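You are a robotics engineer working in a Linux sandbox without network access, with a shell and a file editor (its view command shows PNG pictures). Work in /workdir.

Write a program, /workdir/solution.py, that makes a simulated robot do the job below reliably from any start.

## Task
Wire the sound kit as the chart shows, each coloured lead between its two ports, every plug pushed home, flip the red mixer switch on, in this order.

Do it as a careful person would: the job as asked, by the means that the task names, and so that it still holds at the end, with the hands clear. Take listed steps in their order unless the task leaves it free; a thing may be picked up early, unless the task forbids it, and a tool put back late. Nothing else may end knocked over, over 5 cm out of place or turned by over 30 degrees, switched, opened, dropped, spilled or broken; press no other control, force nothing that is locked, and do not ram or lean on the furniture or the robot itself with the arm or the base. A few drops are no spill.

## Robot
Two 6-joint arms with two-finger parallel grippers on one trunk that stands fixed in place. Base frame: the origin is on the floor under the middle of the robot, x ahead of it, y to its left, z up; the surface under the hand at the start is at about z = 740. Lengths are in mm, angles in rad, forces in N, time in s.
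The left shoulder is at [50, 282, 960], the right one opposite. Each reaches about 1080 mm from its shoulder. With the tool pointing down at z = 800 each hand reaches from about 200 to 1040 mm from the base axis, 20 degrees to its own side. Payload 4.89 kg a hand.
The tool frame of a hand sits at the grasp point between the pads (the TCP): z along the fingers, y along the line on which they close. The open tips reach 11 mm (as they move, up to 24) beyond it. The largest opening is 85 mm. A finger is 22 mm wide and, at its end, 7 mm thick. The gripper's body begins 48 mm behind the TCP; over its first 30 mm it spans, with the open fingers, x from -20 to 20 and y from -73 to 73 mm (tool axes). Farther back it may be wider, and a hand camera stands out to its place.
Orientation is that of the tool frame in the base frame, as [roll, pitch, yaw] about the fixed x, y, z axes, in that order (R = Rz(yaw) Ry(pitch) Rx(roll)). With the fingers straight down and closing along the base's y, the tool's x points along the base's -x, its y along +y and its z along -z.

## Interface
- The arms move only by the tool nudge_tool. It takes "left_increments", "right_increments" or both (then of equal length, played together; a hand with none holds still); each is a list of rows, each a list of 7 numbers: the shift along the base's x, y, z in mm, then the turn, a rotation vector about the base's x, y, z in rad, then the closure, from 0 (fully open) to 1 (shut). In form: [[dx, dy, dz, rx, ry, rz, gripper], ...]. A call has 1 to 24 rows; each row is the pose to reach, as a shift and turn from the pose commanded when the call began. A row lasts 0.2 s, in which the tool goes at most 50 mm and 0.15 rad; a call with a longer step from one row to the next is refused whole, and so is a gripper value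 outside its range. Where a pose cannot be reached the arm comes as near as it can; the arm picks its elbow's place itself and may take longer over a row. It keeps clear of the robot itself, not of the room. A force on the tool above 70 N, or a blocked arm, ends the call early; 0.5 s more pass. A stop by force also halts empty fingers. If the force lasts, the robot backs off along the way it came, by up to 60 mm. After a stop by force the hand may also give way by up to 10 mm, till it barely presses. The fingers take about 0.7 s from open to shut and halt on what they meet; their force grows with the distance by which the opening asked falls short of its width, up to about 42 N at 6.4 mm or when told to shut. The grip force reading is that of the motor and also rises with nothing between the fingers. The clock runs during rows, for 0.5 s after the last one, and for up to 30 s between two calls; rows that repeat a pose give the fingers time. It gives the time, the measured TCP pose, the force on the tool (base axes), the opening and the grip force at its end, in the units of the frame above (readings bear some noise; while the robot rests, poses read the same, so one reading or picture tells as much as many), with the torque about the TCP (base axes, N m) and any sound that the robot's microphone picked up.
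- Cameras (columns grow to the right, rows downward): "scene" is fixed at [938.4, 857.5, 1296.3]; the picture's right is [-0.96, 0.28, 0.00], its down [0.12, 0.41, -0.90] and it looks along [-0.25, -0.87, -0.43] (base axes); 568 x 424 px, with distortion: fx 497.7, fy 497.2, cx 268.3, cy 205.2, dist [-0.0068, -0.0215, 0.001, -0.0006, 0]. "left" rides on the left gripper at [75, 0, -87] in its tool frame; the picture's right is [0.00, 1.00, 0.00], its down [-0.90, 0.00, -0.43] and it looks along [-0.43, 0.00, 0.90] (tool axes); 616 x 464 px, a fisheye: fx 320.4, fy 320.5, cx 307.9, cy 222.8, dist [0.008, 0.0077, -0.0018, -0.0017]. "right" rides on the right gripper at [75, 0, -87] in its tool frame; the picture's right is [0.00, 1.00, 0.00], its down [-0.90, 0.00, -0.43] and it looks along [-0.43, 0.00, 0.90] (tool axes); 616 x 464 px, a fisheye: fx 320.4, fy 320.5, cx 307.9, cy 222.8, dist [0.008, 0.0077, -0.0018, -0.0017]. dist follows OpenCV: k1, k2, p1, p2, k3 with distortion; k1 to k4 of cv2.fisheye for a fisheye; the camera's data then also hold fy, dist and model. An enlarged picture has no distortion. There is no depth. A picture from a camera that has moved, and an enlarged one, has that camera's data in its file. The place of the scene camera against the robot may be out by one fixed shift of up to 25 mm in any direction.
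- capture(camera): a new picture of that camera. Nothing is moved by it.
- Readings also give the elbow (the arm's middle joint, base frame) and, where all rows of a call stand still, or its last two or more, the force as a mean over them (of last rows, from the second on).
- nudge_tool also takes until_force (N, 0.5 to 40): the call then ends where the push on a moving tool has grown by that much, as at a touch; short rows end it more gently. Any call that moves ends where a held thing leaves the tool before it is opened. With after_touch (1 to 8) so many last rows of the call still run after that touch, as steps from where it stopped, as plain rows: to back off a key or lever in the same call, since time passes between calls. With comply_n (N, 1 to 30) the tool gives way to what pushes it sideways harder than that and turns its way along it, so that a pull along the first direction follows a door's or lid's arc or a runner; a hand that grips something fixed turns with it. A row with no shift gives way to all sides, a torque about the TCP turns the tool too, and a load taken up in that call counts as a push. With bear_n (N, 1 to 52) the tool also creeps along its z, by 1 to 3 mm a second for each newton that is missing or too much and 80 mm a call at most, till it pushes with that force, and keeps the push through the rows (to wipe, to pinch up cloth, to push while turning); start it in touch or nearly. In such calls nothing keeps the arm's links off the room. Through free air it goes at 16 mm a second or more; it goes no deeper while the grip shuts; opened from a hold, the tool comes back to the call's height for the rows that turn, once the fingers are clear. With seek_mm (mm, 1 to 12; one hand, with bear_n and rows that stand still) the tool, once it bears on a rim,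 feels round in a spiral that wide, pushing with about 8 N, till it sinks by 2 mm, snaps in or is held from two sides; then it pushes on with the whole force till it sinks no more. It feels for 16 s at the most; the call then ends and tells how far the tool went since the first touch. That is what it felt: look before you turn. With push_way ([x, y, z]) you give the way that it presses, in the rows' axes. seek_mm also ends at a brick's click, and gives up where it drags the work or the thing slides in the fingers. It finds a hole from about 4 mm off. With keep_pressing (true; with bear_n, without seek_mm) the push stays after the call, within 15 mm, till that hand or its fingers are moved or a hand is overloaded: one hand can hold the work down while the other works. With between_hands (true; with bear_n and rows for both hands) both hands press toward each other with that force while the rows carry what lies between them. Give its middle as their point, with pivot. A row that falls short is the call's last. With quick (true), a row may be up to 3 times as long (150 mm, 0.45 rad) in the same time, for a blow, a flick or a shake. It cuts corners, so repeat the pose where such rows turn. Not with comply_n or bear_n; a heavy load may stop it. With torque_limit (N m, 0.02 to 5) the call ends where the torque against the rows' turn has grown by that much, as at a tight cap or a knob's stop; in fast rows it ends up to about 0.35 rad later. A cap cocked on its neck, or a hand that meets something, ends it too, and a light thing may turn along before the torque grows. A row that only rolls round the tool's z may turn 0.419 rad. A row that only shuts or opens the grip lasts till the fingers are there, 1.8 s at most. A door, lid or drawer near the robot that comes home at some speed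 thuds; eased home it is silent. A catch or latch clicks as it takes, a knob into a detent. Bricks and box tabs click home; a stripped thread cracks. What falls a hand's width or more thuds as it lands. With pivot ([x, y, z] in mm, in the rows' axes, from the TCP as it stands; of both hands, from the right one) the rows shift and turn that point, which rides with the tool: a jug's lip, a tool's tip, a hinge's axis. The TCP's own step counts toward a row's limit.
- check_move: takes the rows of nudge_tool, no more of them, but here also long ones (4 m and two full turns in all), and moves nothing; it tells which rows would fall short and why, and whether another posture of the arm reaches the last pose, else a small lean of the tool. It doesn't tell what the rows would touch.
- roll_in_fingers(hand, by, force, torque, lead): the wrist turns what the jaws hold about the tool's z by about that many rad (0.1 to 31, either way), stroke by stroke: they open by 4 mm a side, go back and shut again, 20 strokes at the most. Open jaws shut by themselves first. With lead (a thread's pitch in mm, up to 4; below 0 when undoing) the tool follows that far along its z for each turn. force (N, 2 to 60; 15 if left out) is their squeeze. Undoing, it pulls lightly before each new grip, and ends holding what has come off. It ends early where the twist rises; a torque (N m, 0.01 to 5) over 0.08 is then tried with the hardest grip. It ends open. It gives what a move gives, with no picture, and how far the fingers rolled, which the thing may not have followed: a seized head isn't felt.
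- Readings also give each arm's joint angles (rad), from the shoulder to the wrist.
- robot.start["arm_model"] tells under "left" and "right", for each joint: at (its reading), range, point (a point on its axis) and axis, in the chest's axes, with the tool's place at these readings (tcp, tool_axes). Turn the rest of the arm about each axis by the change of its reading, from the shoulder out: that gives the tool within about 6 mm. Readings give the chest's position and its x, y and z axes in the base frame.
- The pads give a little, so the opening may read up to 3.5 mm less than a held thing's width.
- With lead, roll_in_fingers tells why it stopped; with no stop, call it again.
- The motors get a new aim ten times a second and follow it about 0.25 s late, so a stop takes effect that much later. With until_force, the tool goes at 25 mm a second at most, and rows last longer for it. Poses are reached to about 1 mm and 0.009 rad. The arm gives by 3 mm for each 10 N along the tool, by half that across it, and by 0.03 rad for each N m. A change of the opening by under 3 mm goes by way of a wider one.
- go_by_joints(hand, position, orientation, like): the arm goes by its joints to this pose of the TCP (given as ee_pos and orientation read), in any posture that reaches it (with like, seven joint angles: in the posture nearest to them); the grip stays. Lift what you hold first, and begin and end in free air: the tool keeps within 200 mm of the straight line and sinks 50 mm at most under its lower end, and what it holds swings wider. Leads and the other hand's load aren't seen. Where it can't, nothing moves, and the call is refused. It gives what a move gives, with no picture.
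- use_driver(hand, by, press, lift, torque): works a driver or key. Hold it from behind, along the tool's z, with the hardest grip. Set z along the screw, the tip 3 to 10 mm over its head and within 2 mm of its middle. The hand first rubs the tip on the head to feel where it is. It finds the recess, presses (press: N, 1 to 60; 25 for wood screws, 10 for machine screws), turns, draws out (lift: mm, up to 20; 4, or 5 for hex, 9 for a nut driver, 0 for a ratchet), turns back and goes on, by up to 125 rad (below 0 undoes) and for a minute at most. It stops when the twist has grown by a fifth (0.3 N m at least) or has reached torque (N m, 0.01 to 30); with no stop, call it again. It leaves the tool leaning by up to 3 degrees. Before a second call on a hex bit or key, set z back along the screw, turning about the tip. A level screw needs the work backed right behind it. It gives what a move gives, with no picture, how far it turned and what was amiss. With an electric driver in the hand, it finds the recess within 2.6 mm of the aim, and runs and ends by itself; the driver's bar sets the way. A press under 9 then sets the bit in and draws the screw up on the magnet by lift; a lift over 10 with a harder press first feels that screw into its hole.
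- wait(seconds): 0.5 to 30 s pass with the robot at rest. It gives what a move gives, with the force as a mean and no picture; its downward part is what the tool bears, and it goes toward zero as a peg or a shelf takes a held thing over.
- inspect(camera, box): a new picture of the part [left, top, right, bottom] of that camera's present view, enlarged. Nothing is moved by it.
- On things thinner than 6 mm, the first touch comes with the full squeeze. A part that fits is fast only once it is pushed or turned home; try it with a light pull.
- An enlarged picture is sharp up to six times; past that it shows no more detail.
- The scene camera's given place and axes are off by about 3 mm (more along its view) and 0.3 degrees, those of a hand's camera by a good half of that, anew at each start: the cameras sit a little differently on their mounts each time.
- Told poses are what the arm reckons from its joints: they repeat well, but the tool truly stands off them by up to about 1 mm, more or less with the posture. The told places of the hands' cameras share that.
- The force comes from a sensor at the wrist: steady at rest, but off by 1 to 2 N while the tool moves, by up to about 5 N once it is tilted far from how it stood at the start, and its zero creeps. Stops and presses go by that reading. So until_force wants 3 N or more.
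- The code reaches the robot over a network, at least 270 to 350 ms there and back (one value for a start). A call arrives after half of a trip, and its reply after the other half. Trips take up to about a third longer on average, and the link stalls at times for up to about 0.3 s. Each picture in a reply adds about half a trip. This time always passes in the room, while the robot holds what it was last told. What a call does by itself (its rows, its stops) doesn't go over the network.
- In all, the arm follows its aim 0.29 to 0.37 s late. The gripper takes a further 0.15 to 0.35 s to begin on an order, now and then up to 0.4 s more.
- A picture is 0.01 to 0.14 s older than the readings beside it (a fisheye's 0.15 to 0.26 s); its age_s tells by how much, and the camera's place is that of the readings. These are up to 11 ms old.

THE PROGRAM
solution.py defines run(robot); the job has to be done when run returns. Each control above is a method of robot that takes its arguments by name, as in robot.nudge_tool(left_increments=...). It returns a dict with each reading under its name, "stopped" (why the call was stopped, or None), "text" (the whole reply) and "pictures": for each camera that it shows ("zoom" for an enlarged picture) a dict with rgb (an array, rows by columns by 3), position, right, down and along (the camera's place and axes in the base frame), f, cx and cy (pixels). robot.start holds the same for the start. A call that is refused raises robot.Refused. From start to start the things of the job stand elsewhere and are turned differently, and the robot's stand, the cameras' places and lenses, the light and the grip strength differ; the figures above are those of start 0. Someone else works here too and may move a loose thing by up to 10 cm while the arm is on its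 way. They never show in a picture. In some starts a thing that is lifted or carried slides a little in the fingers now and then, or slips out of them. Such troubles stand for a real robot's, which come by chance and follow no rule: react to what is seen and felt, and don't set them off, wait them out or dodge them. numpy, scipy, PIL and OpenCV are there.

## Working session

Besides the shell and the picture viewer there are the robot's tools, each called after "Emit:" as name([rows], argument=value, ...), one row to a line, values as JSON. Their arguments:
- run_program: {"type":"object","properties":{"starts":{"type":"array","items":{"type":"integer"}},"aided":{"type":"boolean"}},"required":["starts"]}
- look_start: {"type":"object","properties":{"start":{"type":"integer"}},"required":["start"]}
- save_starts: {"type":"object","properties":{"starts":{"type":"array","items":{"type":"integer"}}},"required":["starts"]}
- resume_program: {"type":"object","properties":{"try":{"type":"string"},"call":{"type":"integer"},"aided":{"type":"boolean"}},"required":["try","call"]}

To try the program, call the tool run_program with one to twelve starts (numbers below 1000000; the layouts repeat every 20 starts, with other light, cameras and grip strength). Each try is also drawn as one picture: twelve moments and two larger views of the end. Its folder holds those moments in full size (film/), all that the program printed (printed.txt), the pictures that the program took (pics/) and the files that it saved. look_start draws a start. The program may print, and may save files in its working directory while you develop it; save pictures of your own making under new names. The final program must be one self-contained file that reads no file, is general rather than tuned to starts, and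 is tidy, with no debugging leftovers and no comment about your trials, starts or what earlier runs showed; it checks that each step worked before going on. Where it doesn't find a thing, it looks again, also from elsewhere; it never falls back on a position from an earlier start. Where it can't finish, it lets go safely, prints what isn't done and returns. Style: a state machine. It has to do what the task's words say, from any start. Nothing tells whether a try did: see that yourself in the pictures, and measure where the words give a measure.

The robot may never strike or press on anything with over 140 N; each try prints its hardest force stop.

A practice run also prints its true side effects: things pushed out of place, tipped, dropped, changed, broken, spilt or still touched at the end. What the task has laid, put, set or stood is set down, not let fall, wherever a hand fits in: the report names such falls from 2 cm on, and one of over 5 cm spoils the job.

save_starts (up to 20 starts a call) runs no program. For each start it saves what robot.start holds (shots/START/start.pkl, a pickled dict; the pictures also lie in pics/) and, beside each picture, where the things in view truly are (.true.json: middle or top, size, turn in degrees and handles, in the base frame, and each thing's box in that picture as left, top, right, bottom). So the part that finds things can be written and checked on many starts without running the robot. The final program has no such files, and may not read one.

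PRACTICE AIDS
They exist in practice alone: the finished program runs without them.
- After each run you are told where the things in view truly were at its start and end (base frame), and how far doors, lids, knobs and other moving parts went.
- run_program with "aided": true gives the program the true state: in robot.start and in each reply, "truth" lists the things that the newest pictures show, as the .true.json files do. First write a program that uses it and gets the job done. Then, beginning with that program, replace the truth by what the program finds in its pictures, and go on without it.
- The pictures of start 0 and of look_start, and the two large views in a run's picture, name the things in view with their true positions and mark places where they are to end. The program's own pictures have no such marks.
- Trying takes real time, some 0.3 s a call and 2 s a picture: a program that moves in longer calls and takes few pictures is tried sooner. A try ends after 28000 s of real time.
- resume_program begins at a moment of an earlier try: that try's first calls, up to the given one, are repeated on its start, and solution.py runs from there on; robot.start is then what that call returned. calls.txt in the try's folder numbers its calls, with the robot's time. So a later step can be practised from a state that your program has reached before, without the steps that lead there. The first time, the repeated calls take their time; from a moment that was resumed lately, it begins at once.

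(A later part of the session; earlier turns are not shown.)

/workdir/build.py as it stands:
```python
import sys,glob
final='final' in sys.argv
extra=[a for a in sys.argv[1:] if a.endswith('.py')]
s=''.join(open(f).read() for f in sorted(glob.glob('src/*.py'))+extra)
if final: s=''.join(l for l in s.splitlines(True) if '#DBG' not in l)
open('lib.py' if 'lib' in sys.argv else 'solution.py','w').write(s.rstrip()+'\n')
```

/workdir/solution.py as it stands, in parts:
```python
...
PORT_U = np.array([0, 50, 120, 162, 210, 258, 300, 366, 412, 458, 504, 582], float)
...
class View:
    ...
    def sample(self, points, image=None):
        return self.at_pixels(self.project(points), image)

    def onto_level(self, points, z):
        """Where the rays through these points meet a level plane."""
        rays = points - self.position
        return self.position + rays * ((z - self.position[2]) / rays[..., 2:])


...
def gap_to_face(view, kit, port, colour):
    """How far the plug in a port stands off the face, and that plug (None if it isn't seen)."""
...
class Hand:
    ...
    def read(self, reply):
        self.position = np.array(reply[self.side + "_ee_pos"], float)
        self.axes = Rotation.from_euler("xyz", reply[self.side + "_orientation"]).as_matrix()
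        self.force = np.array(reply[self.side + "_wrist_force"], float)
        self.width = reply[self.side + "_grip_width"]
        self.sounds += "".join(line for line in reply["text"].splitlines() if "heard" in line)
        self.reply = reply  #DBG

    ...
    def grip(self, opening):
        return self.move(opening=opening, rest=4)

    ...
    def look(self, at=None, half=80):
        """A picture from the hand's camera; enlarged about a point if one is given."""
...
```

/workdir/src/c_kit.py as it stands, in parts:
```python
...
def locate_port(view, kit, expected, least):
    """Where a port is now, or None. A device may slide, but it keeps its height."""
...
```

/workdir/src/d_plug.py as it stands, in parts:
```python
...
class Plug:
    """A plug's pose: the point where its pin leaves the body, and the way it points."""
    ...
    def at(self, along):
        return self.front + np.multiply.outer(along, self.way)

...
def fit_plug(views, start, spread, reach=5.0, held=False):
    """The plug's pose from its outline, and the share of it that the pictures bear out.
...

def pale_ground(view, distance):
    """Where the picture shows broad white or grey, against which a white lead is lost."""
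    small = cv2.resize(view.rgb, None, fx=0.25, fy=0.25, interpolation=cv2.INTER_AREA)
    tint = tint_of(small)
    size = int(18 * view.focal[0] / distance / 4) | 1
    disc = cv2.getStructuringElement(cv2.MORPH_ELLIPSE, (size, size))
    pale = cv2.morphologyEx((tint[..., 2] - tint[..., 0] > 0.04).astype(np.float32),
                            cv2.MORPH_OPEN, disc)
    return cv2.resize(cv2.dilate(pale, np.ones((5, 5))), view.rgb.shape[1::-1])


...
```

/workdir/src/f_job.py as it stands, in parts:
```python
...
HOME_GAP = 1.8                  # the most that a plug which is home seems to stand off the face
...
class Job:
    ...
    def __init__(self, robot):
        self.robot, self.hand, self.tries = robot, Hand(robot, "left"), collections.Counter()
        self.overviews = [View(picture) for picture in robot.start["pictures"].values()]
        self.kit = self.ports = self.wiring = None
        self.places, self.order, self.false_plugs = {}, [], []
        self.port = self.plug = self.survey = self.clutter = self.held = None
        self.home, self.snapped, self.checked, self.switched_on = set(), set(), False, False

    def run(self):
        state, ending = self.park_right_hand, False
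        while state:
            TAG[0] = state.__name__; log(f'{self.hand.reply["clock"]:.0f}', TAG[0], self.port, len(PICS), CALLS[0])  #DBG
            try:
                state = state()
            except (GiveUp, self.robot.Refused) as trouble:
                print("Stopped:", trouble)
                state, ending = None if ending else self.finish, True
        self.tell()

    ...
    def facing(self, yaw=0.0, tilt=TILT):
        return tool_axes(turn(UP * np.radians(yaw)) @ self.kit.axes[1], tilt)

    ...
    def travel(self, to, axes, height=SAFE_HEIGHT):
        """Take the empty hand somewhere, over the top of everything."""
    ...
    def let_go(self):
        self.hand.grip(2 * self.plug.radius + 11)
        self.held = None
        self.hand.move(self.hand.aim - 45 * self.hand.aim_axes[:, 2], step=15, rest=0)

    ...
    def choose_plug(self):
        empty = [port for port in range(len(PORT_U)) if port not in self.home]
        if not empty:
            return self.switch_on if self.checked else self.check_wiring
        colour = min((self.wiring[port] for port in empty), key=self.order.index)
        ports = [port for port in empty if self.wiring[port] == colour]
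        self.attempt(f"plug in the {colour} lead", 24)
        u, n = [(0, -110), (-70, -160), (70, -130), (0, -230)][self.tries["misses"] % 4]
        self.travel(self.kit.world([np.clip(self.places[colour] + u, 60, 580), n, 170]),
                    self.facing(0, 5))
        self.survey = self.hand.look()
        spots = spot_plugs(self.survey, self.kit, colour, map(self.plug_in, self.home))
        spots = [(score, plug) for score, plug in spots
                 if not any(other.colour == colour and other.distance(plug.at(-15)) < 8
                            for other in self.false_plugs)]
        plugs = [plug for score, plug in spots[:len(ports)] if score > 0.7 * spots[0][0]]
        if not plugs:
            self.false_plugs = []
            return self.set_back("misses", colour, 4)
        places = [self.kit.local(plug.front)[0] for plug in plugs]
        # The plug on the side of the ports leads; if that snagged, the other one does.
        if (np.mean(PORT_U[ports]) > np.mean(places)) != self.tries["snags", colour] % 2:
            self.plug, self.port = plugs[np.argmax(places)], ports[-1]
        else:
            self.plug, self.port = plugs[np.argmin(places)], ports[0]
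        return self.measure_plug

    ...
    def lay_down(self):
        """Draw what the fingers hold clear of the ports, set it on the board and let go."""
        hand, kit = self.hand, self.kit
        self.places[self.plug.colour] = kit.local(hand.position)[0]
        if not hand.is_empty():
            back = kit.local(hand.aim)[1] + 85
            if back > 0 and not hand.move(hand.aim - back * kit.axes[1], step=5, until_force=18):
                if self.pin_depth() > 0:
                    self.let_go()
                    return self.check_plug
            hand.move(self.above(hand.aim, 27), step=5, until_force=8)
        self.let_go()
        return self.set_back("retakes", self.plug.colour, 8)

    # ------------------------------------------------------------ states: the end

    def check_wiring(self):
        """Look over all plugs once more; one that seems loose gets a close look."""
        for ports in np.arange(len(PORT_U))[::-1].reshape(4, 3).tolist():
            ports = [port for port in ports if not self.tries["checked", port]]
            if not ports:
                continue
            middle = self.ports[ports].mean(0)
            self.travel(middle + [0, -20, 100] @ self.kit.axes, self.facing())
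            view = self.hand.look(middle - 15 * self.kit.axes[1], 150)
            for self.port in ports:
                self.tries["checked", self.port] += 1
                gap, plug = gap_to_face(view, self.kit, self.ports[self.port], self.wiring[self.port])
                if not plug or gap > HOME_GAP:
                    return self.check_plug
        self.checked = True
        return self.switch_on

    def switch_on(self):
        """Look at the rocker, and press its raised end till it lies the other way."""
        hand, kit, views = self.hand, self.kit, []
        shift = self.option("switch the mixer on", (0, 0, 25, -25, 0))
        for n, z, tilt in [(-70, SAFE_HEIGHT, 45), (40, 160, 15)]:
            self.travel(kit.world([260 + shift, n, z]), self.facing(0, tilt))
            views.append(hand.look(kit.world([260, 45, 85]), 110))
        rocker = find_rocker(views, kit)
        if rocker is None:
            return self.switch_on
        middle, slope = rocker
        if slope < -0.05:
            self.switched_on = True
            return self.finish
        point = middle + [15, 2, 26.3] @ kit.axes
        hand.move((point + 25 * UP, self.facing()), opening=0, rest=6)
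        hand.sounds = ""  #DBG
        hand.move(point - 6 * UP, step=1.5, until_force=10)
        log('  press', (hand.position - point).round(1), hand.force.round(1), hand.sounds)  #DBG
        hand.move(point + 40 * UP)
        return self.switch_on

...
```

View /workdir/runs/019_start14/film.png

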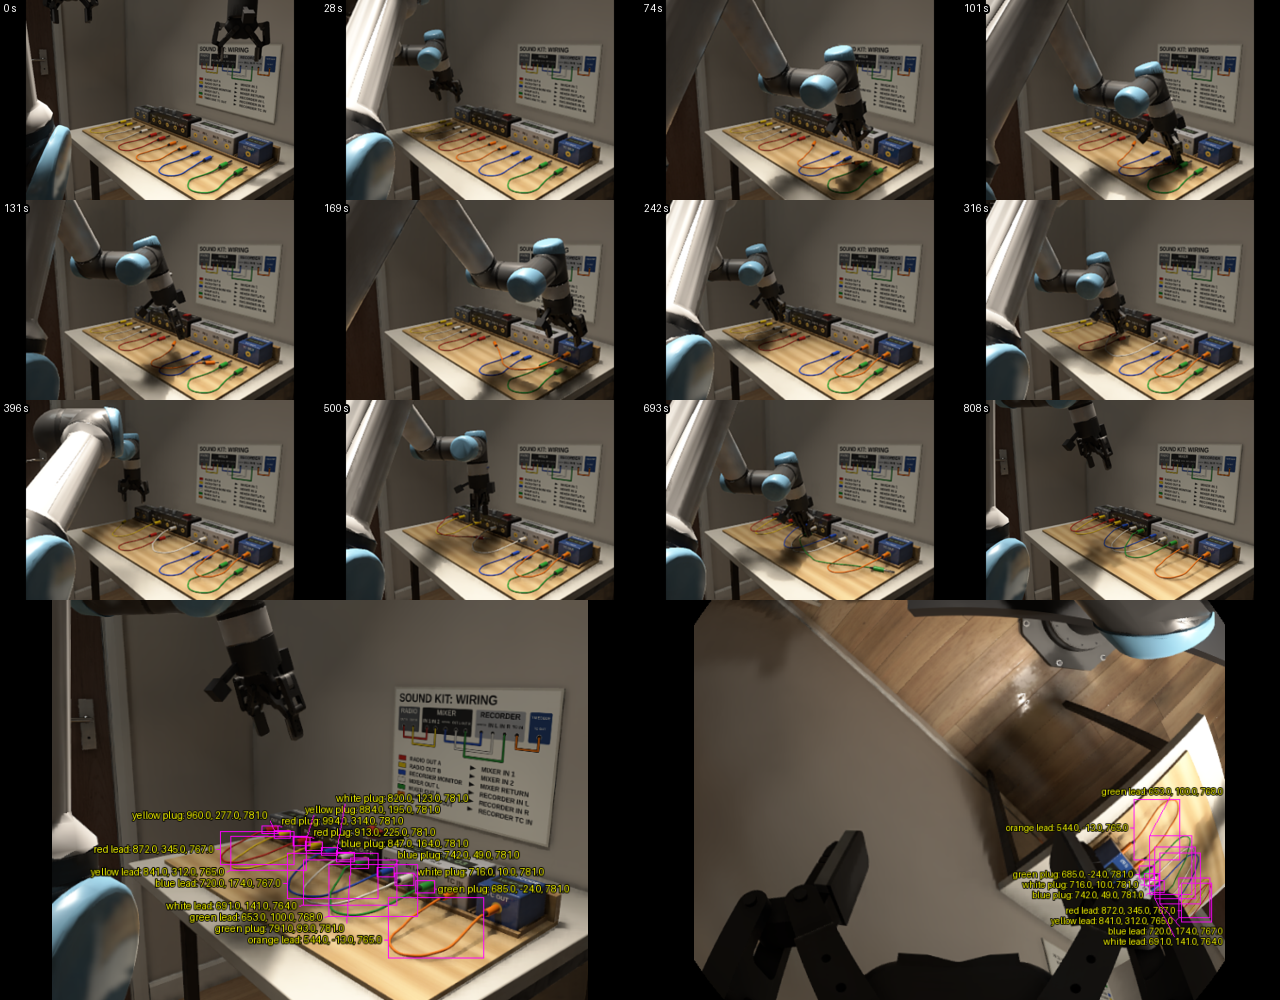

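```bash
cd /workdir && python3 - <<'EOF'
p='src/f_job.py'; s=open(p).read()
def rep(a,b,n=1):
    global s
    assert s.count(a)==n,(a,s.count(a))
    s=s.replace(a,b)
rep('''        self.home, self.snapped, self.checked, self.switched_on = set(), set(), False, False
''','''        self.home, self.snapped, self.checked, self.switched_on = set(), set(), set(), False
''')
rep('except (GiveUp, self.robot.Refused) as trouble:','except (GiveUp, ValueError, self.robot.Refused) as trouble:')
rep('''        self.hand.grip(2 * self.plug.radius + 11)
        self.held = None
''','''        """Open and back away. Handling one lead may tug at others, so earlier checks lapse."""
        self.hand.grip(2 * self.plug.radius + 11)
        self.held, self.checked = None, set()
''')
rep('return self.switch_on if self.checked else self.check_wiring','return self.check_wiring')
a=s.index('        for ports in np.arange(len(PORT_U))[::-1]'); b=s.index('    def switch_on')
s=s[:a]+'''        hand, kit = self.hand, self.kit
        for group in np.arange(len(PORT_U))[::-1].reshape(4, 3).tolist():
            ports = [port for port in group if port not in self.checked]
            if not ports:
                continue
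            middle = self.ports[ports].mean(0)
            self.travel(middle + [0, -20, 100] @ kit.axes, self.facing())
            view = hand.look(middle - 15 * kit.axes[1], 150)
            for port in ports:
                self.checked.add(port)
                gap, plug = gap_to_face(view, kit, self.ports[port], self.wiring[port])
                if not plug or gap > HOME_GAP:
                    self.port = port
                    return self.check_plug
        return self.switch_on

'''+s[b:]
open(p,'w').write(s)
EOF
python3 build.py final && awk 'length>100{print FILENAME":"FNR": "$0}' solution.py; wc -l solution.py; python3 -m pyflakes solution.py 2>&1 | head; python3 -m pycodestyle --max-line-length=100 solution.py 2>&1 | head
```

```text
solution.py:272:     spread = np.concatenate([[2.0, 2.0, 4.0], [0.003] * 3, [20.0] * 3, [0.05], [0.7, 0.7, 0.003] * 4,
solution.py:525:         slid = max(fits, key=lambda fit: fit[1] - np.linalg.norm(fit[0].at(20) - expected.at(20)) / 200)
solution.py:558:             pale = [view.sample(points, pale_ground(view, np.linalg.norm(view.position - plug.front)))
solution.py:937:             start = Plug(plug.colour, self.survey.onto_level(plug.front, plug.front[2] + lift), plug.way)
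solution.py:1057:         if not self.plug and self.port in self.snapped and locate_port(view, kit, port, 0.85) is None:
1138 solution.py
python3.13: No module named pyflakes
python3.13: No module named pycodestyle
```

```bash
cd /workdir && python3 - <<'EOF'
def edit(p,*pairs):
    s=open(p).read()
    for a,b in pairs:
        assert s.count(a)==1,(a,s.count(a))
        s=s.replace(a,b)
    open(p,'w').write(s)
edit('src/c_kit.py',('''    spread = np.concatenate([[2.0, 2.0, 4.0], [0.003] * 3, [20.0] * 3, [0.05], [0.7, 0.7, 0.003] * 4,
                             [0.2] * 3 * len(views)])
''','''    spread = np.concatenate([[2.0, 2.0, 4.0], [0.003] * 3, [20.0] * 3, [0.05],
                             [0.7, 0.7, 0.003] * 4, [0.2] * 3 * len(views)])
'''))
edit('src/d_plug.py',('''        slid = max(fits, key=lambda fit: fit[1] - np.linalg.norm(fit[0].at(20) - expected.at(20)) / 200)
''','''        tip = expected.at(20)
        slid = max(fits, key=lambda fit: fit[1] - np.linalg.norm(fit[0].at(20) - tip) / 200)
'''),('''def pale_ground(view, distance):
    """Where the picture shows broad white or grey, against which a white lead is lost."""
''','''def pale_ground(view, plug):
    """Where the picture shows broad white or grey, against which a white lead is lost."""
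'''),('''    size = int(18 * view.focal[0] / distance / 4) | 1
''','''    size = int(18 * view.focal[0] / np.linalg.norm(view.position - plug.front) / 4) | 1
'''),('''            pale = [view.sample(points, pale_ground(view, np.linalg.norm(view.position - plug.front)))
                    for view in views]
''','''            pale = [view.sample(points, pale_ground(view, plug)) for view in views]
'''))
edit('src/f_job.py',('''            start = Plug(plug.colour, self.survey.onto_level(plug.front, plug.front[2] + lift), plug.way)
            fits.append(fit_plug(views, start, [5, 5, 4, 0.2, 0.15]))
''','''            front = self.survey.onto_level(plug.front, plug.front[2] + lift)
            fits.append(fit_plug(views, Plug(plug.colour, front, plug.way), [5, 5, 4, 0.2, 0.15]))
'''),('''        if not self.plug and self.port in self.snapped and locate_port(view, kit, port, 0.85) is None:
            return self.choose_plug
''','''        hidden = not self.plug and locate_port(view, kit, port, 0.85) is None
        if hidden and self.port in self.snapped:
            return self.choose_plug
'''))
EOF
python3 build.py final && awk 'length>100{print FILENAME":"FNR": "$0}' solution.py; grep -n "DBG\|pickle\|log(\|open(" solution.py; python3 - <<'EOF'
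import ast,re,collections
s=open('/workdir/solution.py').read(); t=ast.parse(s)
names=collections.Counter(re.findall(r'\w+',s))
for n in ast.walk(t):
    if isinstance(n,(ast.FunctionDef,ast.ClassDef)) and names[n.name]<2: print('unused',n.name)
for n in t.body:
    if isinstance(n,ast.Assign):
        for x in ast.walk(n.targets[0]):
            if isinstance(x,ast.Name) and names[x.id]<2: print('unused const',x.id)
L=s.split('\n')
for i,l in enumerate(L):
    if re.match(r'(def|class) ',l) and not (L[i-1]=='' and (L[i-2]=='' or L[i-2].startswith('# ---')) and L[i-3]!='' or L[i-2].startswith('# ---')): print('blank',i+1,l)
    if l.startswith('# ---') and not (L[i-1]==''==L[i-2] and L[i-3]!=''): print('blank',i+1,l)
EOF
sed -n 1,40p solution.py; tail -30 solution.py
```

```text
"""Wire the sound kit as its chart shows, then rock the red mixer switch on.

The left hand does the work and its camera does the looking. Lengths are in mm.
The kit's frame has its origin on the board under the first port, with u along
the row of ports, n into the devices and z up.
"""
import collections
import itertools

import cv2
import numpy as np
from scipy import ndimage, optimize
from scipy.spatial.transform import Rotation

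UP = np.array([0.0, 0.0, 1.0])
BOARD_Z = 749.0                 # first guess only: the ports give the true height

# The kit: radio, mixer, recorder and timecode box, with their ports from left to right.
PORT_U = np.array([0, 50, 120, 162, 210, 258, 300, 366, 412, 458, 504, 582], float)
PORT_DEVICE = np.array([0, 0, 1, 1, 1, 1, 1, 2, 2, 2, 2, 3])
PORT_HEIGHT = 32.0
RING_RADIUS = 9.2

# A plug is a black boot, a coloured body and a metal pin.
BOOT, BODY, BOOT_RADIUS = 10.0, 30.0, 3.65
RADIUS = dict(red=7.0, yellow=7.0, white=7.0, green=7.0, blue=6.0, orange=6.0)
PIN = dict(red=30.0, yellow=30.0, white=30.0, green=30.0, blue=14.0, orange=14.0)

# Shares of red, green and blue, on the scale where the board's wood is grey.
WOOD = np.array([0.41, 0.346, 0.244])
TINT = dict(red=(0.608, 0.182, 0.210), yellow=(0.448, 0.455, 0.097),
            white=(0.267, 0.312, 0.421), green=(0.163, 0.542, 0.295),
            blue=(0.113, 0.213, 0.674), orange=(0.548, 0.327, 0.125))
# How far a tint has to be from white, and from wood, to count as that colour.
LEAST_TINT = dict(red=(0.1, 0.1), yellow=(0.22, 0.15), green=(0.1, 0.08), blue=(0.1, 0.21),
                  orange=(0.22, 0.15))


def unit(v):
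    return v / np.linalg.norm(v, axis=-1, keepdims=True)

    def switch_on(self):
        """Look at the rocker, and press its raised end till it lies the other way."""
        hand, kit, views = self.hand, self.kit, []
        shift = self.option("switch the mixer on", (0, 0, 25, -25, 0))
        for n, z, tilt in [(-70, SAFE_HEIGHT, 45), (40, 160, 15)]:
            self.travel(kit.world([260 + shift, n, z]), self.facing(0, tilt))
            views.append(hand.look(kit.world([260, 45, 85]), 110))
        rocker = find_rocker(views, kit)
        if rocker is None:
            return self.switch_on
        middle, slope = rocker
        if slope < -0.05:
            self.switched_on = True
            return self.finish
        point = middle + [15, 2, 26.3] @ kit.axes
        hand.move((point + 25 * UP, self.facing()), opening=0, rest=6)
        hand.move(point - 6 * UP, step=1.5, until_force=10)
        hand.move(point + 40 * UP)
        return self.switch_on

    def finish(self):
        if self.held is not None:
            self.lay_down()
        if self.kit is not None:
            self.travel(self.kit.world([290, -200, 300]), self.facing())


def run(robot):
    Job(robot).run()
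```

```bash
cd /workdir && cp solution.py tmp/final_v5.py && python3 build.py && df -h /workdir | tail -1 && du -sh runs && ls -la runs/016_start10 | head -20
```

```text
/dev/vda        252G  6.7G   75G   9% /
5.0G	runs
total 96668
drwxr-xr-x  4 agent agent     4096 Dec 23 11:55 .
drwxr-xr-x 61 agent agent     4096 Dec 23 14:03 ..
-rw-r--r--  1 agent agent     6724 Jan  1  1970 calls.txt
drwxr-xr-x  2 agent agent     4096 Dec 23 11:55 film
-rw-r--r--  1 agent agent  1439170 Jan  1  1970 film.png
-rw-r--r--  1 agent agent    10881 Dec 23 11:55 log.txt
-rw-r--r--  1 agent agent 97436671 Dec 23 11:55 out.pkl
drwxr-xr-x  2 agent agent     4096 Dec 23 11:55 pics
-rw-r--r--  1 agent agent       40 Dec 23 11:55 printed.txt
-rw-r--r--  1 agent agent    55663 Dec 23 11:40 solution.py
-rw-r--r--  1 agent agent      862 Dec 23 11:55 state.pkl
```

Emit:
run_program(starts=[1020,2041,3062,4083,5104,6125,7146,8167,9188,10209,11234,12257])

```text
start 1020: the program ran to its end; ended at 732 s after 326 calls; force stops 0; side effects: none; picture: runs/020_start1020/film.png
truly, at the start (base frame, mm): red lead middle [701.0, 147.0, 752.0]; red plug middle [796.0, 80.0, 756.0], turned -138.0 degrees; red plug middle [757.0, 45.0, 756.0], turned -138.0 degrees; yellow lead middle [867.0, 297.0, 752.0]; yellow plug middle [962.0, 229.0, 756.0], turned -138.0 degrees; yellow plug middle [924.0, 195.0, 756.0], turned -138.0 degrees; blue lead middle [534.0, -2.0, 752.0]; blue plug middle [624.0, -64.0, 755.0], turned -138.0 degrees; blue plug middle [585.0, -99.0, 755.0], turned -138.0 degrees; white lead middle [784.0, 222.0, 752.0]; white plug middle [879.0, 155.0, 756.0], turned -138.0 degrees; white plug middle [841.0, 120.0, 756.0], turned -138.0 degrees;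 green lead middle [451.0, -78.0, 752.0]; green plug middle [546.0, -145.0, 756.0], turned -138.0 degrees; green plug middle [507.0, -179.0, 756.0], turned -138.0 degrees; orange lead middle [617.0, 72.0, 752.0]
truly, at the end (base frame, mm): red lead middle [880.0, 216.0, 767.0]; red plug middle [998.0, 173.0, 781.0], turned -138.0 degrees; red plug middle [909.0, 93.0, 781.0], turned -138.0 degrees; yellow lead middle [847.0, 187.0, 765.0]; yellow plug middle [961.0, 139.0, 781.0], turned -138.0 degrees; yellow plug middle [877.0, 66.0, 781.0], turned -138.0 degrees; blue lead middle [712.0, 61.0, 767.0]; blue plug middle [837.0, 39.0, 781.0], turned -138.0 degrees; blue plug middle [721.0, -66.0, 781.0], turned -138.0 degrees; white lead middle [679.0, 31.0, 764.0]; white plug middle [806.0, 0.0, 781.0], turned -138.0 degrees; white plug middle [691.0, -102.0, 781.0], turned -138.0 degrees; green lead middle [638.0, -7.0, 768.0]; green plug middle [775.0, -28.0, 781.0], turned -138.0 degrees; green plug middle [658.0, -133.0, 781.0], turned -138.0 degrees; orange lead middle [518.0, -108.0, 765.0]
All plugs are home and the mixer is on.

start 2041: the program ran to its end; ended at 713 s after 328 calls; force stops 0; side effects: none; picture: runs/020_start2041/film.png
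truly, at the start (base frame, mm): red lead middle [698.0, 126.0, 752.0]; red plug middle [796.0, 63.0, 756.0], turned -136.0 degrees; red plug middle [759.0, 27.0, 756.0], turned -136.0 degrees; yellow lead middle [858.0, 283.0, 752.0]; yellow plug middle [956.0, 220.0, 756.0], turned -136.0 degrees; yellow plug middle [919.0, 183.0, 756.0], turned -136.0 degrees; blue lead middle [538.0, -31.0, 752.0]; blue plug middle [630.0, -88.0, 755.0], turned -136.0 degrees; blue plug middle [593.0, -125.0, 755.0], turned -136.0 degrees; white lead middle [778.0, 204.0, 752.0]; white plug middle [876.0, 141.0, 756.0], turned -136.0 degrees; white plug middle [839.0, 105.0, 756.0], turned -136.0 degrees; green lead middle [458.0, -110.0, 752.0]; green plug middle [556.0, -172.0, 756.0], turned -136.0 degrees; green plug middle [519.0, -209.0, 756.0], turned -136.0 degrees; orange lead middle [618.0, 48.0, 752.0]
truly, at the end (base frame, mm): red lead middle [874.0, 203.0, 767.0]; red plug middle [994.0, 165.0, 781.0], turned -135.0 degrees; red plug middle [908.0, 81.0, 781.0], turned -136.0 degrees; yellow lead middle [842.0, 172.0, 765.0]; yellow plug middle [959.0, 130.0, 781.0], turned -136.0 degrees; yellow plug middle [878.0, 52.0, 781.0], turned -136.0 degrees; blue lead middle [713.0, 40.0, 767.0]; blue plug middle [838.0, 24.0, 781.0], turned -135.0 degrees; blue plug middle [727.0, -86.0, 781.0], turned -136.0 degrees; white lead middle [681.0, 9.0, 764.0]; white plug middle [810.0, -16.0, 781.0], turned -135.0 degrees; white plug middle [700.0, -124.0, 781.0], turned -136.0 degrees; green lead middle [642.0, -30.0, 768.0]; green plug middle [780.0, -45.0, 781.0], turned -135.0 degrees; green plug middle [667.0, -156.0, 781.0], turned -135.0 degrees; orange lead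 middle [525.0, -138.0, 765.0]
All plugs are home and the mixer is on.

start 3062: the program ran to its end; ended at 718 s after 322 calls; force stops 0; side effects: none; picture: runs/020_start3062/film.png
truly, at the start (base frame, mm): red lead middle [676.0, 145.0, 752.0]; red plug middle [770.0, 77.0, 756.0], turned -139.0 degrees; red plug middle [731.0, 43.0, 756.0], turned -139.0 degrees; yellow lead middle [845.0, 293.0, 752.0]; yellow plug middle [939.0, 224.0, 756.0], turned -139.0 degrees; yellow plug middle [900.0, 190.0, 756.0], turned -139.0 degrees; blue lead middle [507.0, -2.0, 752.0]; blue plug middle [596.0, -65.0, 755.0], turned -139.0 degrees; blue plug middle [557.0, -99.0, 755.0], turned -139.0 degrees; white lead middle [761.0, 219.0, 752.0]; white plug middle [855.0, 150.0, 756.0], turned -139.0 degrees; white plug middle [816.0, 116.0, 756.0], turned -139.0 degrees; green lead middle [423.0, -76.0, 752.0]; green plug middle [517.0, -144.0, 756.0], turned -139.0 degrees; green plug middle [478.0, -178.0, 756.0], turned -139.0 degrees; orange lead middle [592.0, 72.0, 752.0]
truly, at the end (base frame, mm): red lead middle [856.0, 213.0, 766.0]; red plug middle [974.0, 167.0, 781.0], turned -139.0 degrees; red plug middle [883.0, 89.0, 781.0], turned -139.0 degrees; yellow lead middle [823.0, 183.0, 765.0]; yellow plug middle [937.0, 134.0, 781.0], turned -139.0 degrees; yellow plug middle [852.0, 61.0, 781.0], turned -139.0 degrees; blue lead middle [686.0, 59.0, 767.0]; blue plug middle [810.0, 35.0, 781.0], turned -139.0 degrees; blue plug middle [693.0, -68.0, 781.0], turned -139.0 degrees; white lead middle [652.0, 29.0, 765.0]; white plug middle [780.0, -3.0, 781.0], turned -139.0 degrees; white plug middle [664.0, -104.0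, 781.0], turned -139.0 degrees; green lead middle [612.0, -7.0, 769.0]; green plug middle [748.0, -30.0, 781.0], turned -139.0 degrees; green plug middle [629.0, -134.0, 781.0], turned -139.0 degrees; orange lead middle [489.0, -107.0, 766.0]
All plugs are home and the mixer is on.

start 4083: the program ran to its end; ended at 729 s after 323 calls; force stops 0; side effects: none; picture: runs/020_start4083/film.png
truly, at the start (base frame, mm): red lead middle [722.0, 254.0, 752.0]; red plug middle [817.0, 186.0, 756.0], turned -138.0 degrees; red plug middle [778.0, 151.0, 756.0], turned -138.0 degrees; yellow lead middle [889.0, 402.0, 752.0]; yellow plug middle [984.0, 335.0, 756.0], turned -138.0 degrees; yellow plug middle [946.0, 300.0, 756.0], turned -138.0 degrees; blue lead middle [555.0, 105.0, 752.0]; blue plug middle [645.0, 43.0, 755.0], turned -138.0 degrees; blue plug middle [606.0, 8.0, 755.0], turned -138.0 degrees; white lead middle [806.0, 328.0, 752.0]; white plug middle [901.0, 260.0, 756.0], turned -138.0 degrees; white plug middle [862.0, 226.0, 756.0], turned -138.0 degrees; green lead middle [472.0, 30.0, 752.0]; green plug middle [566.0, -38.0, 756.0], turned -138.0 degrees; green plug middle [528.0, -72.0, 756.0], turned -138.0 degrees; orange lead middle [639.0, 179.0, 752.0]
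truly, at the end (base frame, mm): red lead middle [902.0, 323.0, 766.0]; red plug middle [1020.0, 279.0, 781.0], turned -138.0 degrees; red plug middle [930.0, 200.0, 781.0], turned -138.0 degrees; yellow lead middle [867.0, 292.0, 765.0]; yellow plug middle [982.0, 246.0, 781.0], turned -138.0 degrees; yellow plug middle [899.0, 171.0, 781.0], turned -138.0 degrees; blue lead middle [732.0, 168.0, 766.0]; blue plug middle [857.0, 145.0, 781.0], turned -138.0 degrees; blue plug middle [741.0, 41.0, 781.0], turned -139.0 degrees; white lead middle [699.0, 138.0, 765.0]; white plug middle [826.0, 108.0, 781.0], turned -138.0 degrees; white plug middle [712.0, 4.0, 781.0], turned -139.0 degrees; green lead middle [659.0, 101.0, 768.0]; green plug middle [796.0, 79.0, 781.0], turned -138.0 degrees; green plug middle [677.0, -25.0, 781.0], turned -138.0 degrees; orange lead middle [539.0, 0.0, 766.0]
All plugs are home and the mixer is on.

start 5104: the program ran to its end; ended at 701 s after 306 calls; force stops 0; side effects: none; picture: runs/020_start5104/film.png
truly, at the start (base frame, mm): red lead middle [677.0, 126.0, 752.0]; red plug middle [779.0, 70.0, 756.0], turned -132.0 degrees; red plug middle [745.0, 31.0, 756.0], turned -132.0 degrees; yellow lead middle [827.0, 293.0, 752.0]; yellow plug middle [929.0, 236.0, 756.0], turned -132.0 degrees; yellow plug middle [894.0, 198.0, 756.0], turned -132.0 degrees; blue lead middle [528.0, -40.0, 752.0]; blue plug middle [624.0, -92.0, 755.0], turned -132.0 degrees; blue plug middle [589.0, -130.0, 755.0], turned -132.0 degrees; white lead middle [752.0, 209.0, 752.0]; white plug middle [854.0, 153.0, 756.0], turned -132.0 degrees; white plug middle [819.0, 114.0, 756.0], turned -132.0 degrees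; green lead middle [453.0, -124.0, 752.0]; green plug middle [555.0, -181.0, 756.0], turned -132.0 degrees; green plug middle [520.0, -219.0, 756.0], turned -132.0 degrees; orange lead middle [603.0, 43.0, 752.0]
truly, at the end (base frame, mm): red lead middle [848.0, 215.0, 767.0]; red plug middle [970.0, 185.0, 781.0], turned -132.0 degrees; red plug middle [890.0, 95.0, 781.0], turned -132.0 degrees; yellow lead middle [817.0, 182.0, 765.0]; yellow plug middle [936.0, 148.0, 781.0], turned -132.0 degrees; yellow plug middle [861.0, 65.0, 781.0], turned -132.0 degrees; blue lead middle [697.0, 42.0, 766.0]; blue plug middle [824.0, 33.0, 781.0], turned -131.0 degrees; blue plug middle [720.0, -83.0, 781.0], turned -132.0 degrees; white lead middle [667.0, 9.0, 764.0]; white plug middle [797.0, -7.0, 781.0], turned -132.0 degrees; white plug middle [695.0, -122.0, 781.0], turned -132.0 degrees; green lead middle [631.0, -33.0, 768.0]; green plug middle [770.0, -39.0, 781.0], turned -132.0 degrees; green plug middle [664.0, -156.0, 781.0], turned -132.0 degrees; orange lead middle [520.0, -148.0, 765.0]
All plugs are home and the mixer is on.

start 6125: the program ran to its end; ended at 733 s after 321 calls; force stops 0; side effects: none; picture: runs/020_start6125/film.png
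truly, at the start (base frame, mm): red lead middle [648.0, 178.0, 752.0]; red plug middle [747.0, 116.0, 756.0], turned -134.0 degrees; red plug middle [711.0, 79.0, 756.0], turned -134.0 degrees; yellow lead middle [805.0, 338.0, 752.0]; yellow plug middle [904.0, 277.0, 756.0], turned -134.0 degrees; yellow plug middle [868.0, 240.0, 756.0], turned -134.0 degrees; blue lead middle [491.0, 17.0, 752.0]; blue plug middle [585.0, -38.0, 755.0], turned -134.0 degrees; blue plug middle [549.0, -75.0, 755.0], turned -134.0 degrees; white lead middle [727.0, 257.0, 752.0]; white plug middle [826.0, 197.0, 756.0], turned -134.0 degrees; white plug middle [789.0, 159.0, 756.0], turned -134.0 degrees; green lead middle [414.0, -63.0, 752.0]; green plug middle [513.0, -124.0, 756.0], turned -134.0 degrees; green plug middle [476.0, -161.0, 756.0], turned -134.0 degrees; orange lead middle [570.0, 97.0, 752.0]
truly, at the end (base frame, mm): red lead middle [823.0, 258.0, 767.0]; red plug middle [944.0, 223.0, 781.0], turned -134.0 degrees; red plug middle [859.0, 137.0, 781.0], turned -134.0 degrees; yellow lead middle [791.0, 226.0, 765.0]; yellow plug middle [909.0, 187.0, 781.0], turned -134.0 degrees; yellow plug middle [830.0, 107.0, 781.0], turned -134.0 degrees; blue lead middle [664.0, 92.0, 766.0]; blue plug middle [791.0, 78.0, 781.0], turned -134.0 degrees; blue plug middle [682.0, -34.0, 781.0], turned -135.0 degrees; white lead middle [634.0, 59.0, 764.0]; white plug middle [763.0, 38.0, 781.0], turned -134.0 degrees; white plug middle [655.0, -72.0, 781.0], turned -134.0 degrees; green lead middle [595.0, 19.0, 768.0]; green plug middle [734.0, 8.0, 781.0], turned -134.0 degrees; green plug middle [623.0, -105.0, 781.0], turned -134.0 degrees; orange lead middle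 [480.0, -92.0, 764.0]
All plugs are home and the mixer is on.

start 7146: the program ran to its end; ended at 730 s after 309 calls; force stops 0; side effects: none; picture: runs/020_start7146/film.png
truly, at the start (base frame, mm): red lead middle [689.0, 124.0, 752.0]; red plug middle [788.0, 63.0, 756.0], turned -134.0 degrees; red plug middle [752.0, 26.0, 756.0], turned -134.0 degrees; yellow lead middle [845.0, 285.0, 752.0]; yellow plug middle [944.0, 224.0, 756.0], turned -134.0 degrees; yellow plug middle [908.0, 187.0, 756.0], turned -134.0 degrees; blue lead middle [532.0, -36.0, 752.0]; blue plug middle [626.0, -91.0, 755.0], turned -134.0 degrees; blue plug middle [590.0, -129.0, 755.0], turned -134.0 degrees; white lead middle [767.0, 204.0, 752.0]; white plug middle [866.0, 144.0, 756.0], turned -134.0 degrees; white plug middle [830.0, 106.0, 756.0], turned -134.0 degrees; green lead middle [454.0, -117.0, 752.0]; green plug middle [553.0, -177.0, 756.0], turned -134.0 degrees; green plug middle [517.0, -214.0, 756.0], turned -134.0 degrees; orange lead middle [610.0, 44.0, 752.0]
truly, at the end (base frame, mm): red lead middle [862.0, 205.0, 766.0]; red plug middle [984.0, 170.0, 781.0], turned -134.0 degrees; red plug middle [900.0, 84.0, 781.0], turned -134.0 degrees; yellow lead middle [831.0, 172.0, 765.0]; yellow plug middle [949.0, 134.0, 781.0], turned -134.0 degrees; yellow plug middle [871.0, 54.0, 781.0], turned -134.0 degrees; blue lead middle [705.0, 39.0, 766.0]; blue plug middle [831.0, 25.0, 781.0], turned -134.0 degrees; blue plug middle [722.0, -87.0, 781.0], turned -135.0 degrees; white lead middle [674.0, 6.0, 764.0]; white plug middle [804.0, -15.0, 781.0], turned -134.0 degrees; white plug middle [696.0, -125.0, 781.0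], turned -134.0 degrees; green lead middle [636.0, -33.0, 768.0]; green plug middle [774.0, -45.0, 781.0], turned -134.0 degrees; green plug middle [663.0, -158.0, 781.0], turned -134.0 degrees; orange lead middle [521.0, -145.0, 765.0]
All plugs are home and the mixer is on.

start 8167: the program ran to its end; ended at 701 s after 313 calls; force stops 0; side effects: none; picture: runs/020_start8167/film.png
truly, at the start (base frame, mm): red lead middle [644.0, 202.0, 752.0]; red plug middle [742.0, 137.0, 756.0], turned -136.0 degrees; red plug middle [704.0, 101.0, 756.0], turned -136.0 degrees; yellow lead middle [806.0, 356.0, 752.0]; yellow plug middle [903.0, 293.0, 756.0], turned -136.0 degrees; yellow plug middle [866.0, 257.0, 756.0], turned -136.0 degrees; blue lead middle [483.0, 46.0, 752.0]; blue plug middle [575.0, -12.0, 755.0], turned -136.0 degrees; blue plug middle [537.0, -48.0, 755.0], turned -136.0 degrees; white lead middle [725.0, 279.0, 752.0]; white plug middle [823.0, 215.0, 756.0], turned -136.0 degrees; white plug middle [785.0, 179.0, 756.0], turned -136.0 degrees; green lead middle [402.0, -32.0, 752.0]; green plug middle [500.0, -96.0, 756.0], turned -136.0 degrees; green plug middle [462.0, -132.0, 756.0], turned -136.0 degrees; orange lead middle [564.0, 124.0, 752.0]
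truly, at the end (base frame, mm): red lead middle [821.0, 277.0, 767.0]; red plug middle [941.0, 237.0, 781.0], turned -136.0 degrees; red plug middle [854.0, 154.0, 781.0], turned -136.0 degrees; yellow lead middle [789.0, 245.0, 765.0]; yellow plug middle [905.0, 203.0, 781.0], turned -136.0 degrees; yellow plug middle [824.0, 125.0, 781.0], turned -136.0 degrees; blue lead middle [658.0, 116.0, 767.0]; blue plug middle [784.0, 97.0, 781.0], turned -136.0 degrees; blue plug middle [671.0, -11.0, 781.0], turned -136.0 degrees; white lead middle [627.0, 84.0, 764.0]; white plug middle [755.0, 58.0, 781.0], turned -136.0 degrees; white plug middle [644.0, -48.0, 781.0], turned -136.0 degrees; green lead middle [587.0, 45.0, 768.0]; green plug middle [725.0, 29.0, 781.0], turned -136.0 degrees; green plug middle [611.0, -80.0, 781.0], turned -136.0 degrees; orange lead middle [469.0, -61.0, 765.0]
All plugs are home and the mixer is on.

start 9188: the program ran to its end; ended at 748 s after 315 calls; force stops 0; side effects: none; picture: runs/020_start9188/film.png
truly, at the start (base frame, mm): red lead middle [648.0, 167.0, 752.0]; red plug middle [752.0, 113.0, 756.0], turned -130.0 degrees; red plug middle [718.0, 74.0, 756.0], turned -130.0 degrees; yellow lead middle [793.0, 338.0, 752.0]; yellow plug middle [897.0, 284.0, 756.0], turned -130.0 degrees; yellow plug middle [863.0, 245.0, 756.0], turned -130.0 degrees; blue lead middle [504.0, -4.0, 752.0]; blue plug middle [601.0, -52.0, 755.0], turned -130.0 degrees; blue plug middle [568.0, -92.0, 755.0], turned -130.0 degrees; white lead middle [721.0, 252.0, 752.0]; white plug middle [824.0, 199.0, 756.0], turned -130.0 degrees; white plug middle [791.0, 159.0, 756.0], turned -130.0 degrees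; green lead middle [432.0, -90.0, 752.0]; green plug middle [535.0, -143.0, 756.0], turned -130.0 degrees; green plug middle [501.0, -183.0, 756.0], turned -130.0 degrees; orange lead middle [576.0, 82.0, 752.0]
truly, at the end (base frame, mm): red lead middle [816.0, 260.0, 767.0]; red plug middle [940.0, 233.0, 781.0], turned -130.0 degrees; red plug middle [861.0, 142.0, 781.0], turned -130.0 degrees; yellow lead middle [788.0, 226.0, 765.0]; yellow plug middle [908.0, 195.0, 781.0], turned -130.0 degrees; yellow plug middle [835.0, 110.0, 781.0], turned -130.0 degrees; blue lead middle [671.0, 83.0, 766.0]; blue plug middle [798.0, 78.0, 781.0], turned -130.0 degrees; blue plug middle [697.0, -41.0, 781.0], turned -131.0 degrees; white lead middle [643.0, 49.0, 764.0]; white plug middle [773.0, 36.0, 781.0], turned -130.0 degrees; white plug middle [674.0, -81.0, 781.0], turned -130.0 degrees; green lead middle [607.0, 5.0, 768.0]; green plug middle [746.0, 4.0, 781.0], turned -130.0 degrees; green plug middle [644.0, -117.0, 781.0], turned -130.0 degrees; orange lead middle [502.0, -112.0, 764.0]
All plugs are home and the mixer is on.

start 10209: the program ran to its end; ended at 737 s after 322 calls; force stops 0; side effects: none; picture: runs/020_start10209/film.png
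truly, at the start (base frame, mm): red lead middle [686.0, 209.0, 752.0]; red plug middle [781.0, 142.0, 756.0], turned -138.0 degrees; red plug middle [743.0, 107.0, 756.0], turned -138.0 degrees; yellow lead middle [852.0, 359.0, 752.0]; yellow plug middle [947.0, 293.0, 756.0], turned -138.0 degrees; yellow plug middle [909.0, 258.0, 756.0], turned -138.0 degrees; blue lead middle [520.0, 58.0, 752.0]; blue plug middle [610.0, -3.0, 755.0], turned -138.0 degrees; blue plug middle [572.0, -38.0, 755.0], turned -138.0 degrees; white lead middle [769.0, 284.0, 752.0]; white plug middle [864.0, 217.0, 756.0], turned -138.0 degrees; white plug middle [826.0, 183.0, 756.0], turned -138.0 degrees; green lead middle [437.0, -17.0, 752.0]; green plug middle [533.0, -84.0, 756.0], turned -138.0 degrees; green plug middle [494.0, -119.0, 756.0], turned -138.0 degrees; orange lead middle [603.0, 133.0, 752.0]
truly, at the end (base frame, mm): red lead middle [865.0, 280.0, 767.0]; red plug middle [983.0, 237.0, 781.0], turned -138.0 degrees; red plug middle [894.0, 157.0, 781.0], turned -138.0 degrees; yellow lead middle [831.0, 250.0, 765.0]; yellow plug middle [946.0, 204.0, 781.0], turned -138.0 degrees; yellow plug middle [862.0, 129.0, 781.0], turned -138.0 degrees; blue lead middle [697.0, 123.0, 766.0]; blue plug middle [822.0, 101.0, 781.0], turned -137.0 degrees; blue plug middle [707.0, -4.0, 781.0], turned -138.0 degrees; white lead middle [665.0, 93.0, 764.0]; white plug middle [792.0, 63.0, 781.0], turned -138.0 degrees; white plug middle [678.0, -40.0, 781.0], turned -138.0 degrees; green lead middle [624.0, 55.0, 768.0]; green plug middle [761.0, 35.0, 781.0], turned -138.0 degrees; green plug middle [644.0, -71.0, 781.0], turned -138.0 degrees; orange lead middle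 [506.0, -46.0, 765.0]
All plugs are home and the mixer is on.

start 11234: the program ran to its end; ended at 724 s after 310 calls; force stops 0; side effects: none; picture: runs/020_start11234/film.png
truly, at the start (base frame, mm): red lead middle [701.0, 258.0, 752.0]; red plug middle [802.0, 200.0, 756.0], turned -132.0 degrees; red plug middle [767.0, 162.0, 756.0], turned -132.0 degrees; yellow lead middle [852.0, 423.0, 752.0]; yellow plug middle [953.0, 366.0, 756.0], turned -132.0 degrees; yellow plug middle [918.0, 327.0, 756.0], turned -132.0 degrees; blue lead middle [549.0, 93.0, 752.0]; blue plug middle [645.0, 40.0, 755.0], turned -132.0 degrees; blue plug middle [610.0, 2.0, 755.0], turned -132.0 degrees; white lead middle [776.0, 340.0, 752.0]; white plug middle [877.0, 283.0, 756.0], turned -132.0 degrees; white plug middle [842.0, 245.0, 756.0], turned -132.0 degrees; green lead middle [474.0, 9.0, 752.0]; green plug middle [575.0, -48.0, 756.0], turned -132.0 degrees; green plug middle [540.0, -86.0, 756.0], turned -132.0 degrees; orange lead middle [625.0, 175.0, 752.0]
truly, at the end (base frame, mm): red lead middle [872.0, 345.0, 767.0]; red plug middle [994.0, 314.0, 781.0], turned -132.0 degrees; red plug middle [913.0, 225.0, 781.0], turned -132.0 degrees; yellow lead middle [841.0, 313.0, 765.0]; yellow plug middle [960.0, 278.0, 781.0], turned -132.0 degrees; yellow plug middle [884.0, 195.0, 781.0], turned -132.0 degrees; blue lead middle [720.0, 174.0, 766.0]; blue plug middle [846.0, 164.0, 781.0], turned -132.0 degrees; blue plug middle [741.0, 49.0, 781.0], turned -133.0 degrees; white lead middle [690.0, 141.0, 764.0]; white plug middle [820.0, 123.0, 781.0], turned -132.0 degrees; white plug middle [716.0, 10.0, 781.0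], turned -133.0 degrees; green lead middle [653.0, 100.0, 768.0]; green plug middle [791.0, 93.0, 781.0], turned -132.0 degrees; green plug middle [685.0, -25.0, 781.0], turned -132.0 degrees; orange lead middle [544.0, -12.0, 766.0]
All plugs are home and the mixer is on.

start 12257: the program ran to its end; ended at 713 s after 319 calls; force stops 0; side effects: none; picture: runs/020_start12257/film.png
truly, at the start (base frame, mm): red lead middle [687.0, 146.0, 752.0]; red plug middle [785.0, 82.0, 756.0], turned -136.0 degrees; red plug middle [747.0, 45.0, 756.0], turned -136.0 degrees; yellow lead middle [848.0, 301.0, 752.0]; yellow plug middle [946.0, 237.0, 756.0], turned -136.0 degrees; yellow plug middle [909.0, 201.0, 756.0], turned -136.0 degrees; blue lead middle [526.0, -10.0, 752.0]; blue plug middle [618.0, -68.0, 755.0], turned -136.0 degrees; blue plug middle [581.0, -104.0, 755.0], turned -136.0 degrees; white lead middle [768.0, 223.0, 752.0]; white plug middle [865.0, 159.0, 756.0], turned -136.0 degrees; white plug middle [828.0, 123.0, 756.0], turned -136.0 degrees; green lead middle [446.0, -88.0, 752.0]; green plug middle [543.0, -152.0, 756.0], turned -136.0 degrees; green plug middle [506.0, -188.0, 756.0], turned -136.0 degrees; orange lead middle [607.0, 67.0, 752.0]
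truly, at the end (base frame, mm): red lead middle [864.0, 221.0, 766.0]; red plug middle [984.0, 182.0, 781.0], turned -136.0 degrees; red plug middle [897.0, 99.0, 781.0], turned -136.0 degrees; yellow lead middle [831.0, 190.0, 765.0]; yellow plug middle [948.0, 148.0, 781.0], turned -136.0 degrees; yellow plug middle [867.0, 70.0, 781.0], turned -136.0 degrees; blue lead middle [701.0, 60.0, 767.0]; blue plug middle [827.0, 42.0, 781.0], turned -136.0 degrees; blue plug middle [715.0, -66.0, 781.0], turned -136.0 degrees; white lead middle [669.0, 28.0, 764.0]; white plug middle [798.0, 3.0, 781.0], turned -136.0 degrees; white plug middle [687.0, -104.0, 781.0], turned -136.0 degrees; green lead middle [630.0, -10.0, 768.0]; green plug middle [768.0, -26.0, 781.0], turned -136.0 degrees; green plug middle [654.0, -136.0, 781.0], turned -136.0 degrees; orange lead middle [514.0, -115.0, 765.0]
All plugs are home and the mixer is on.
```

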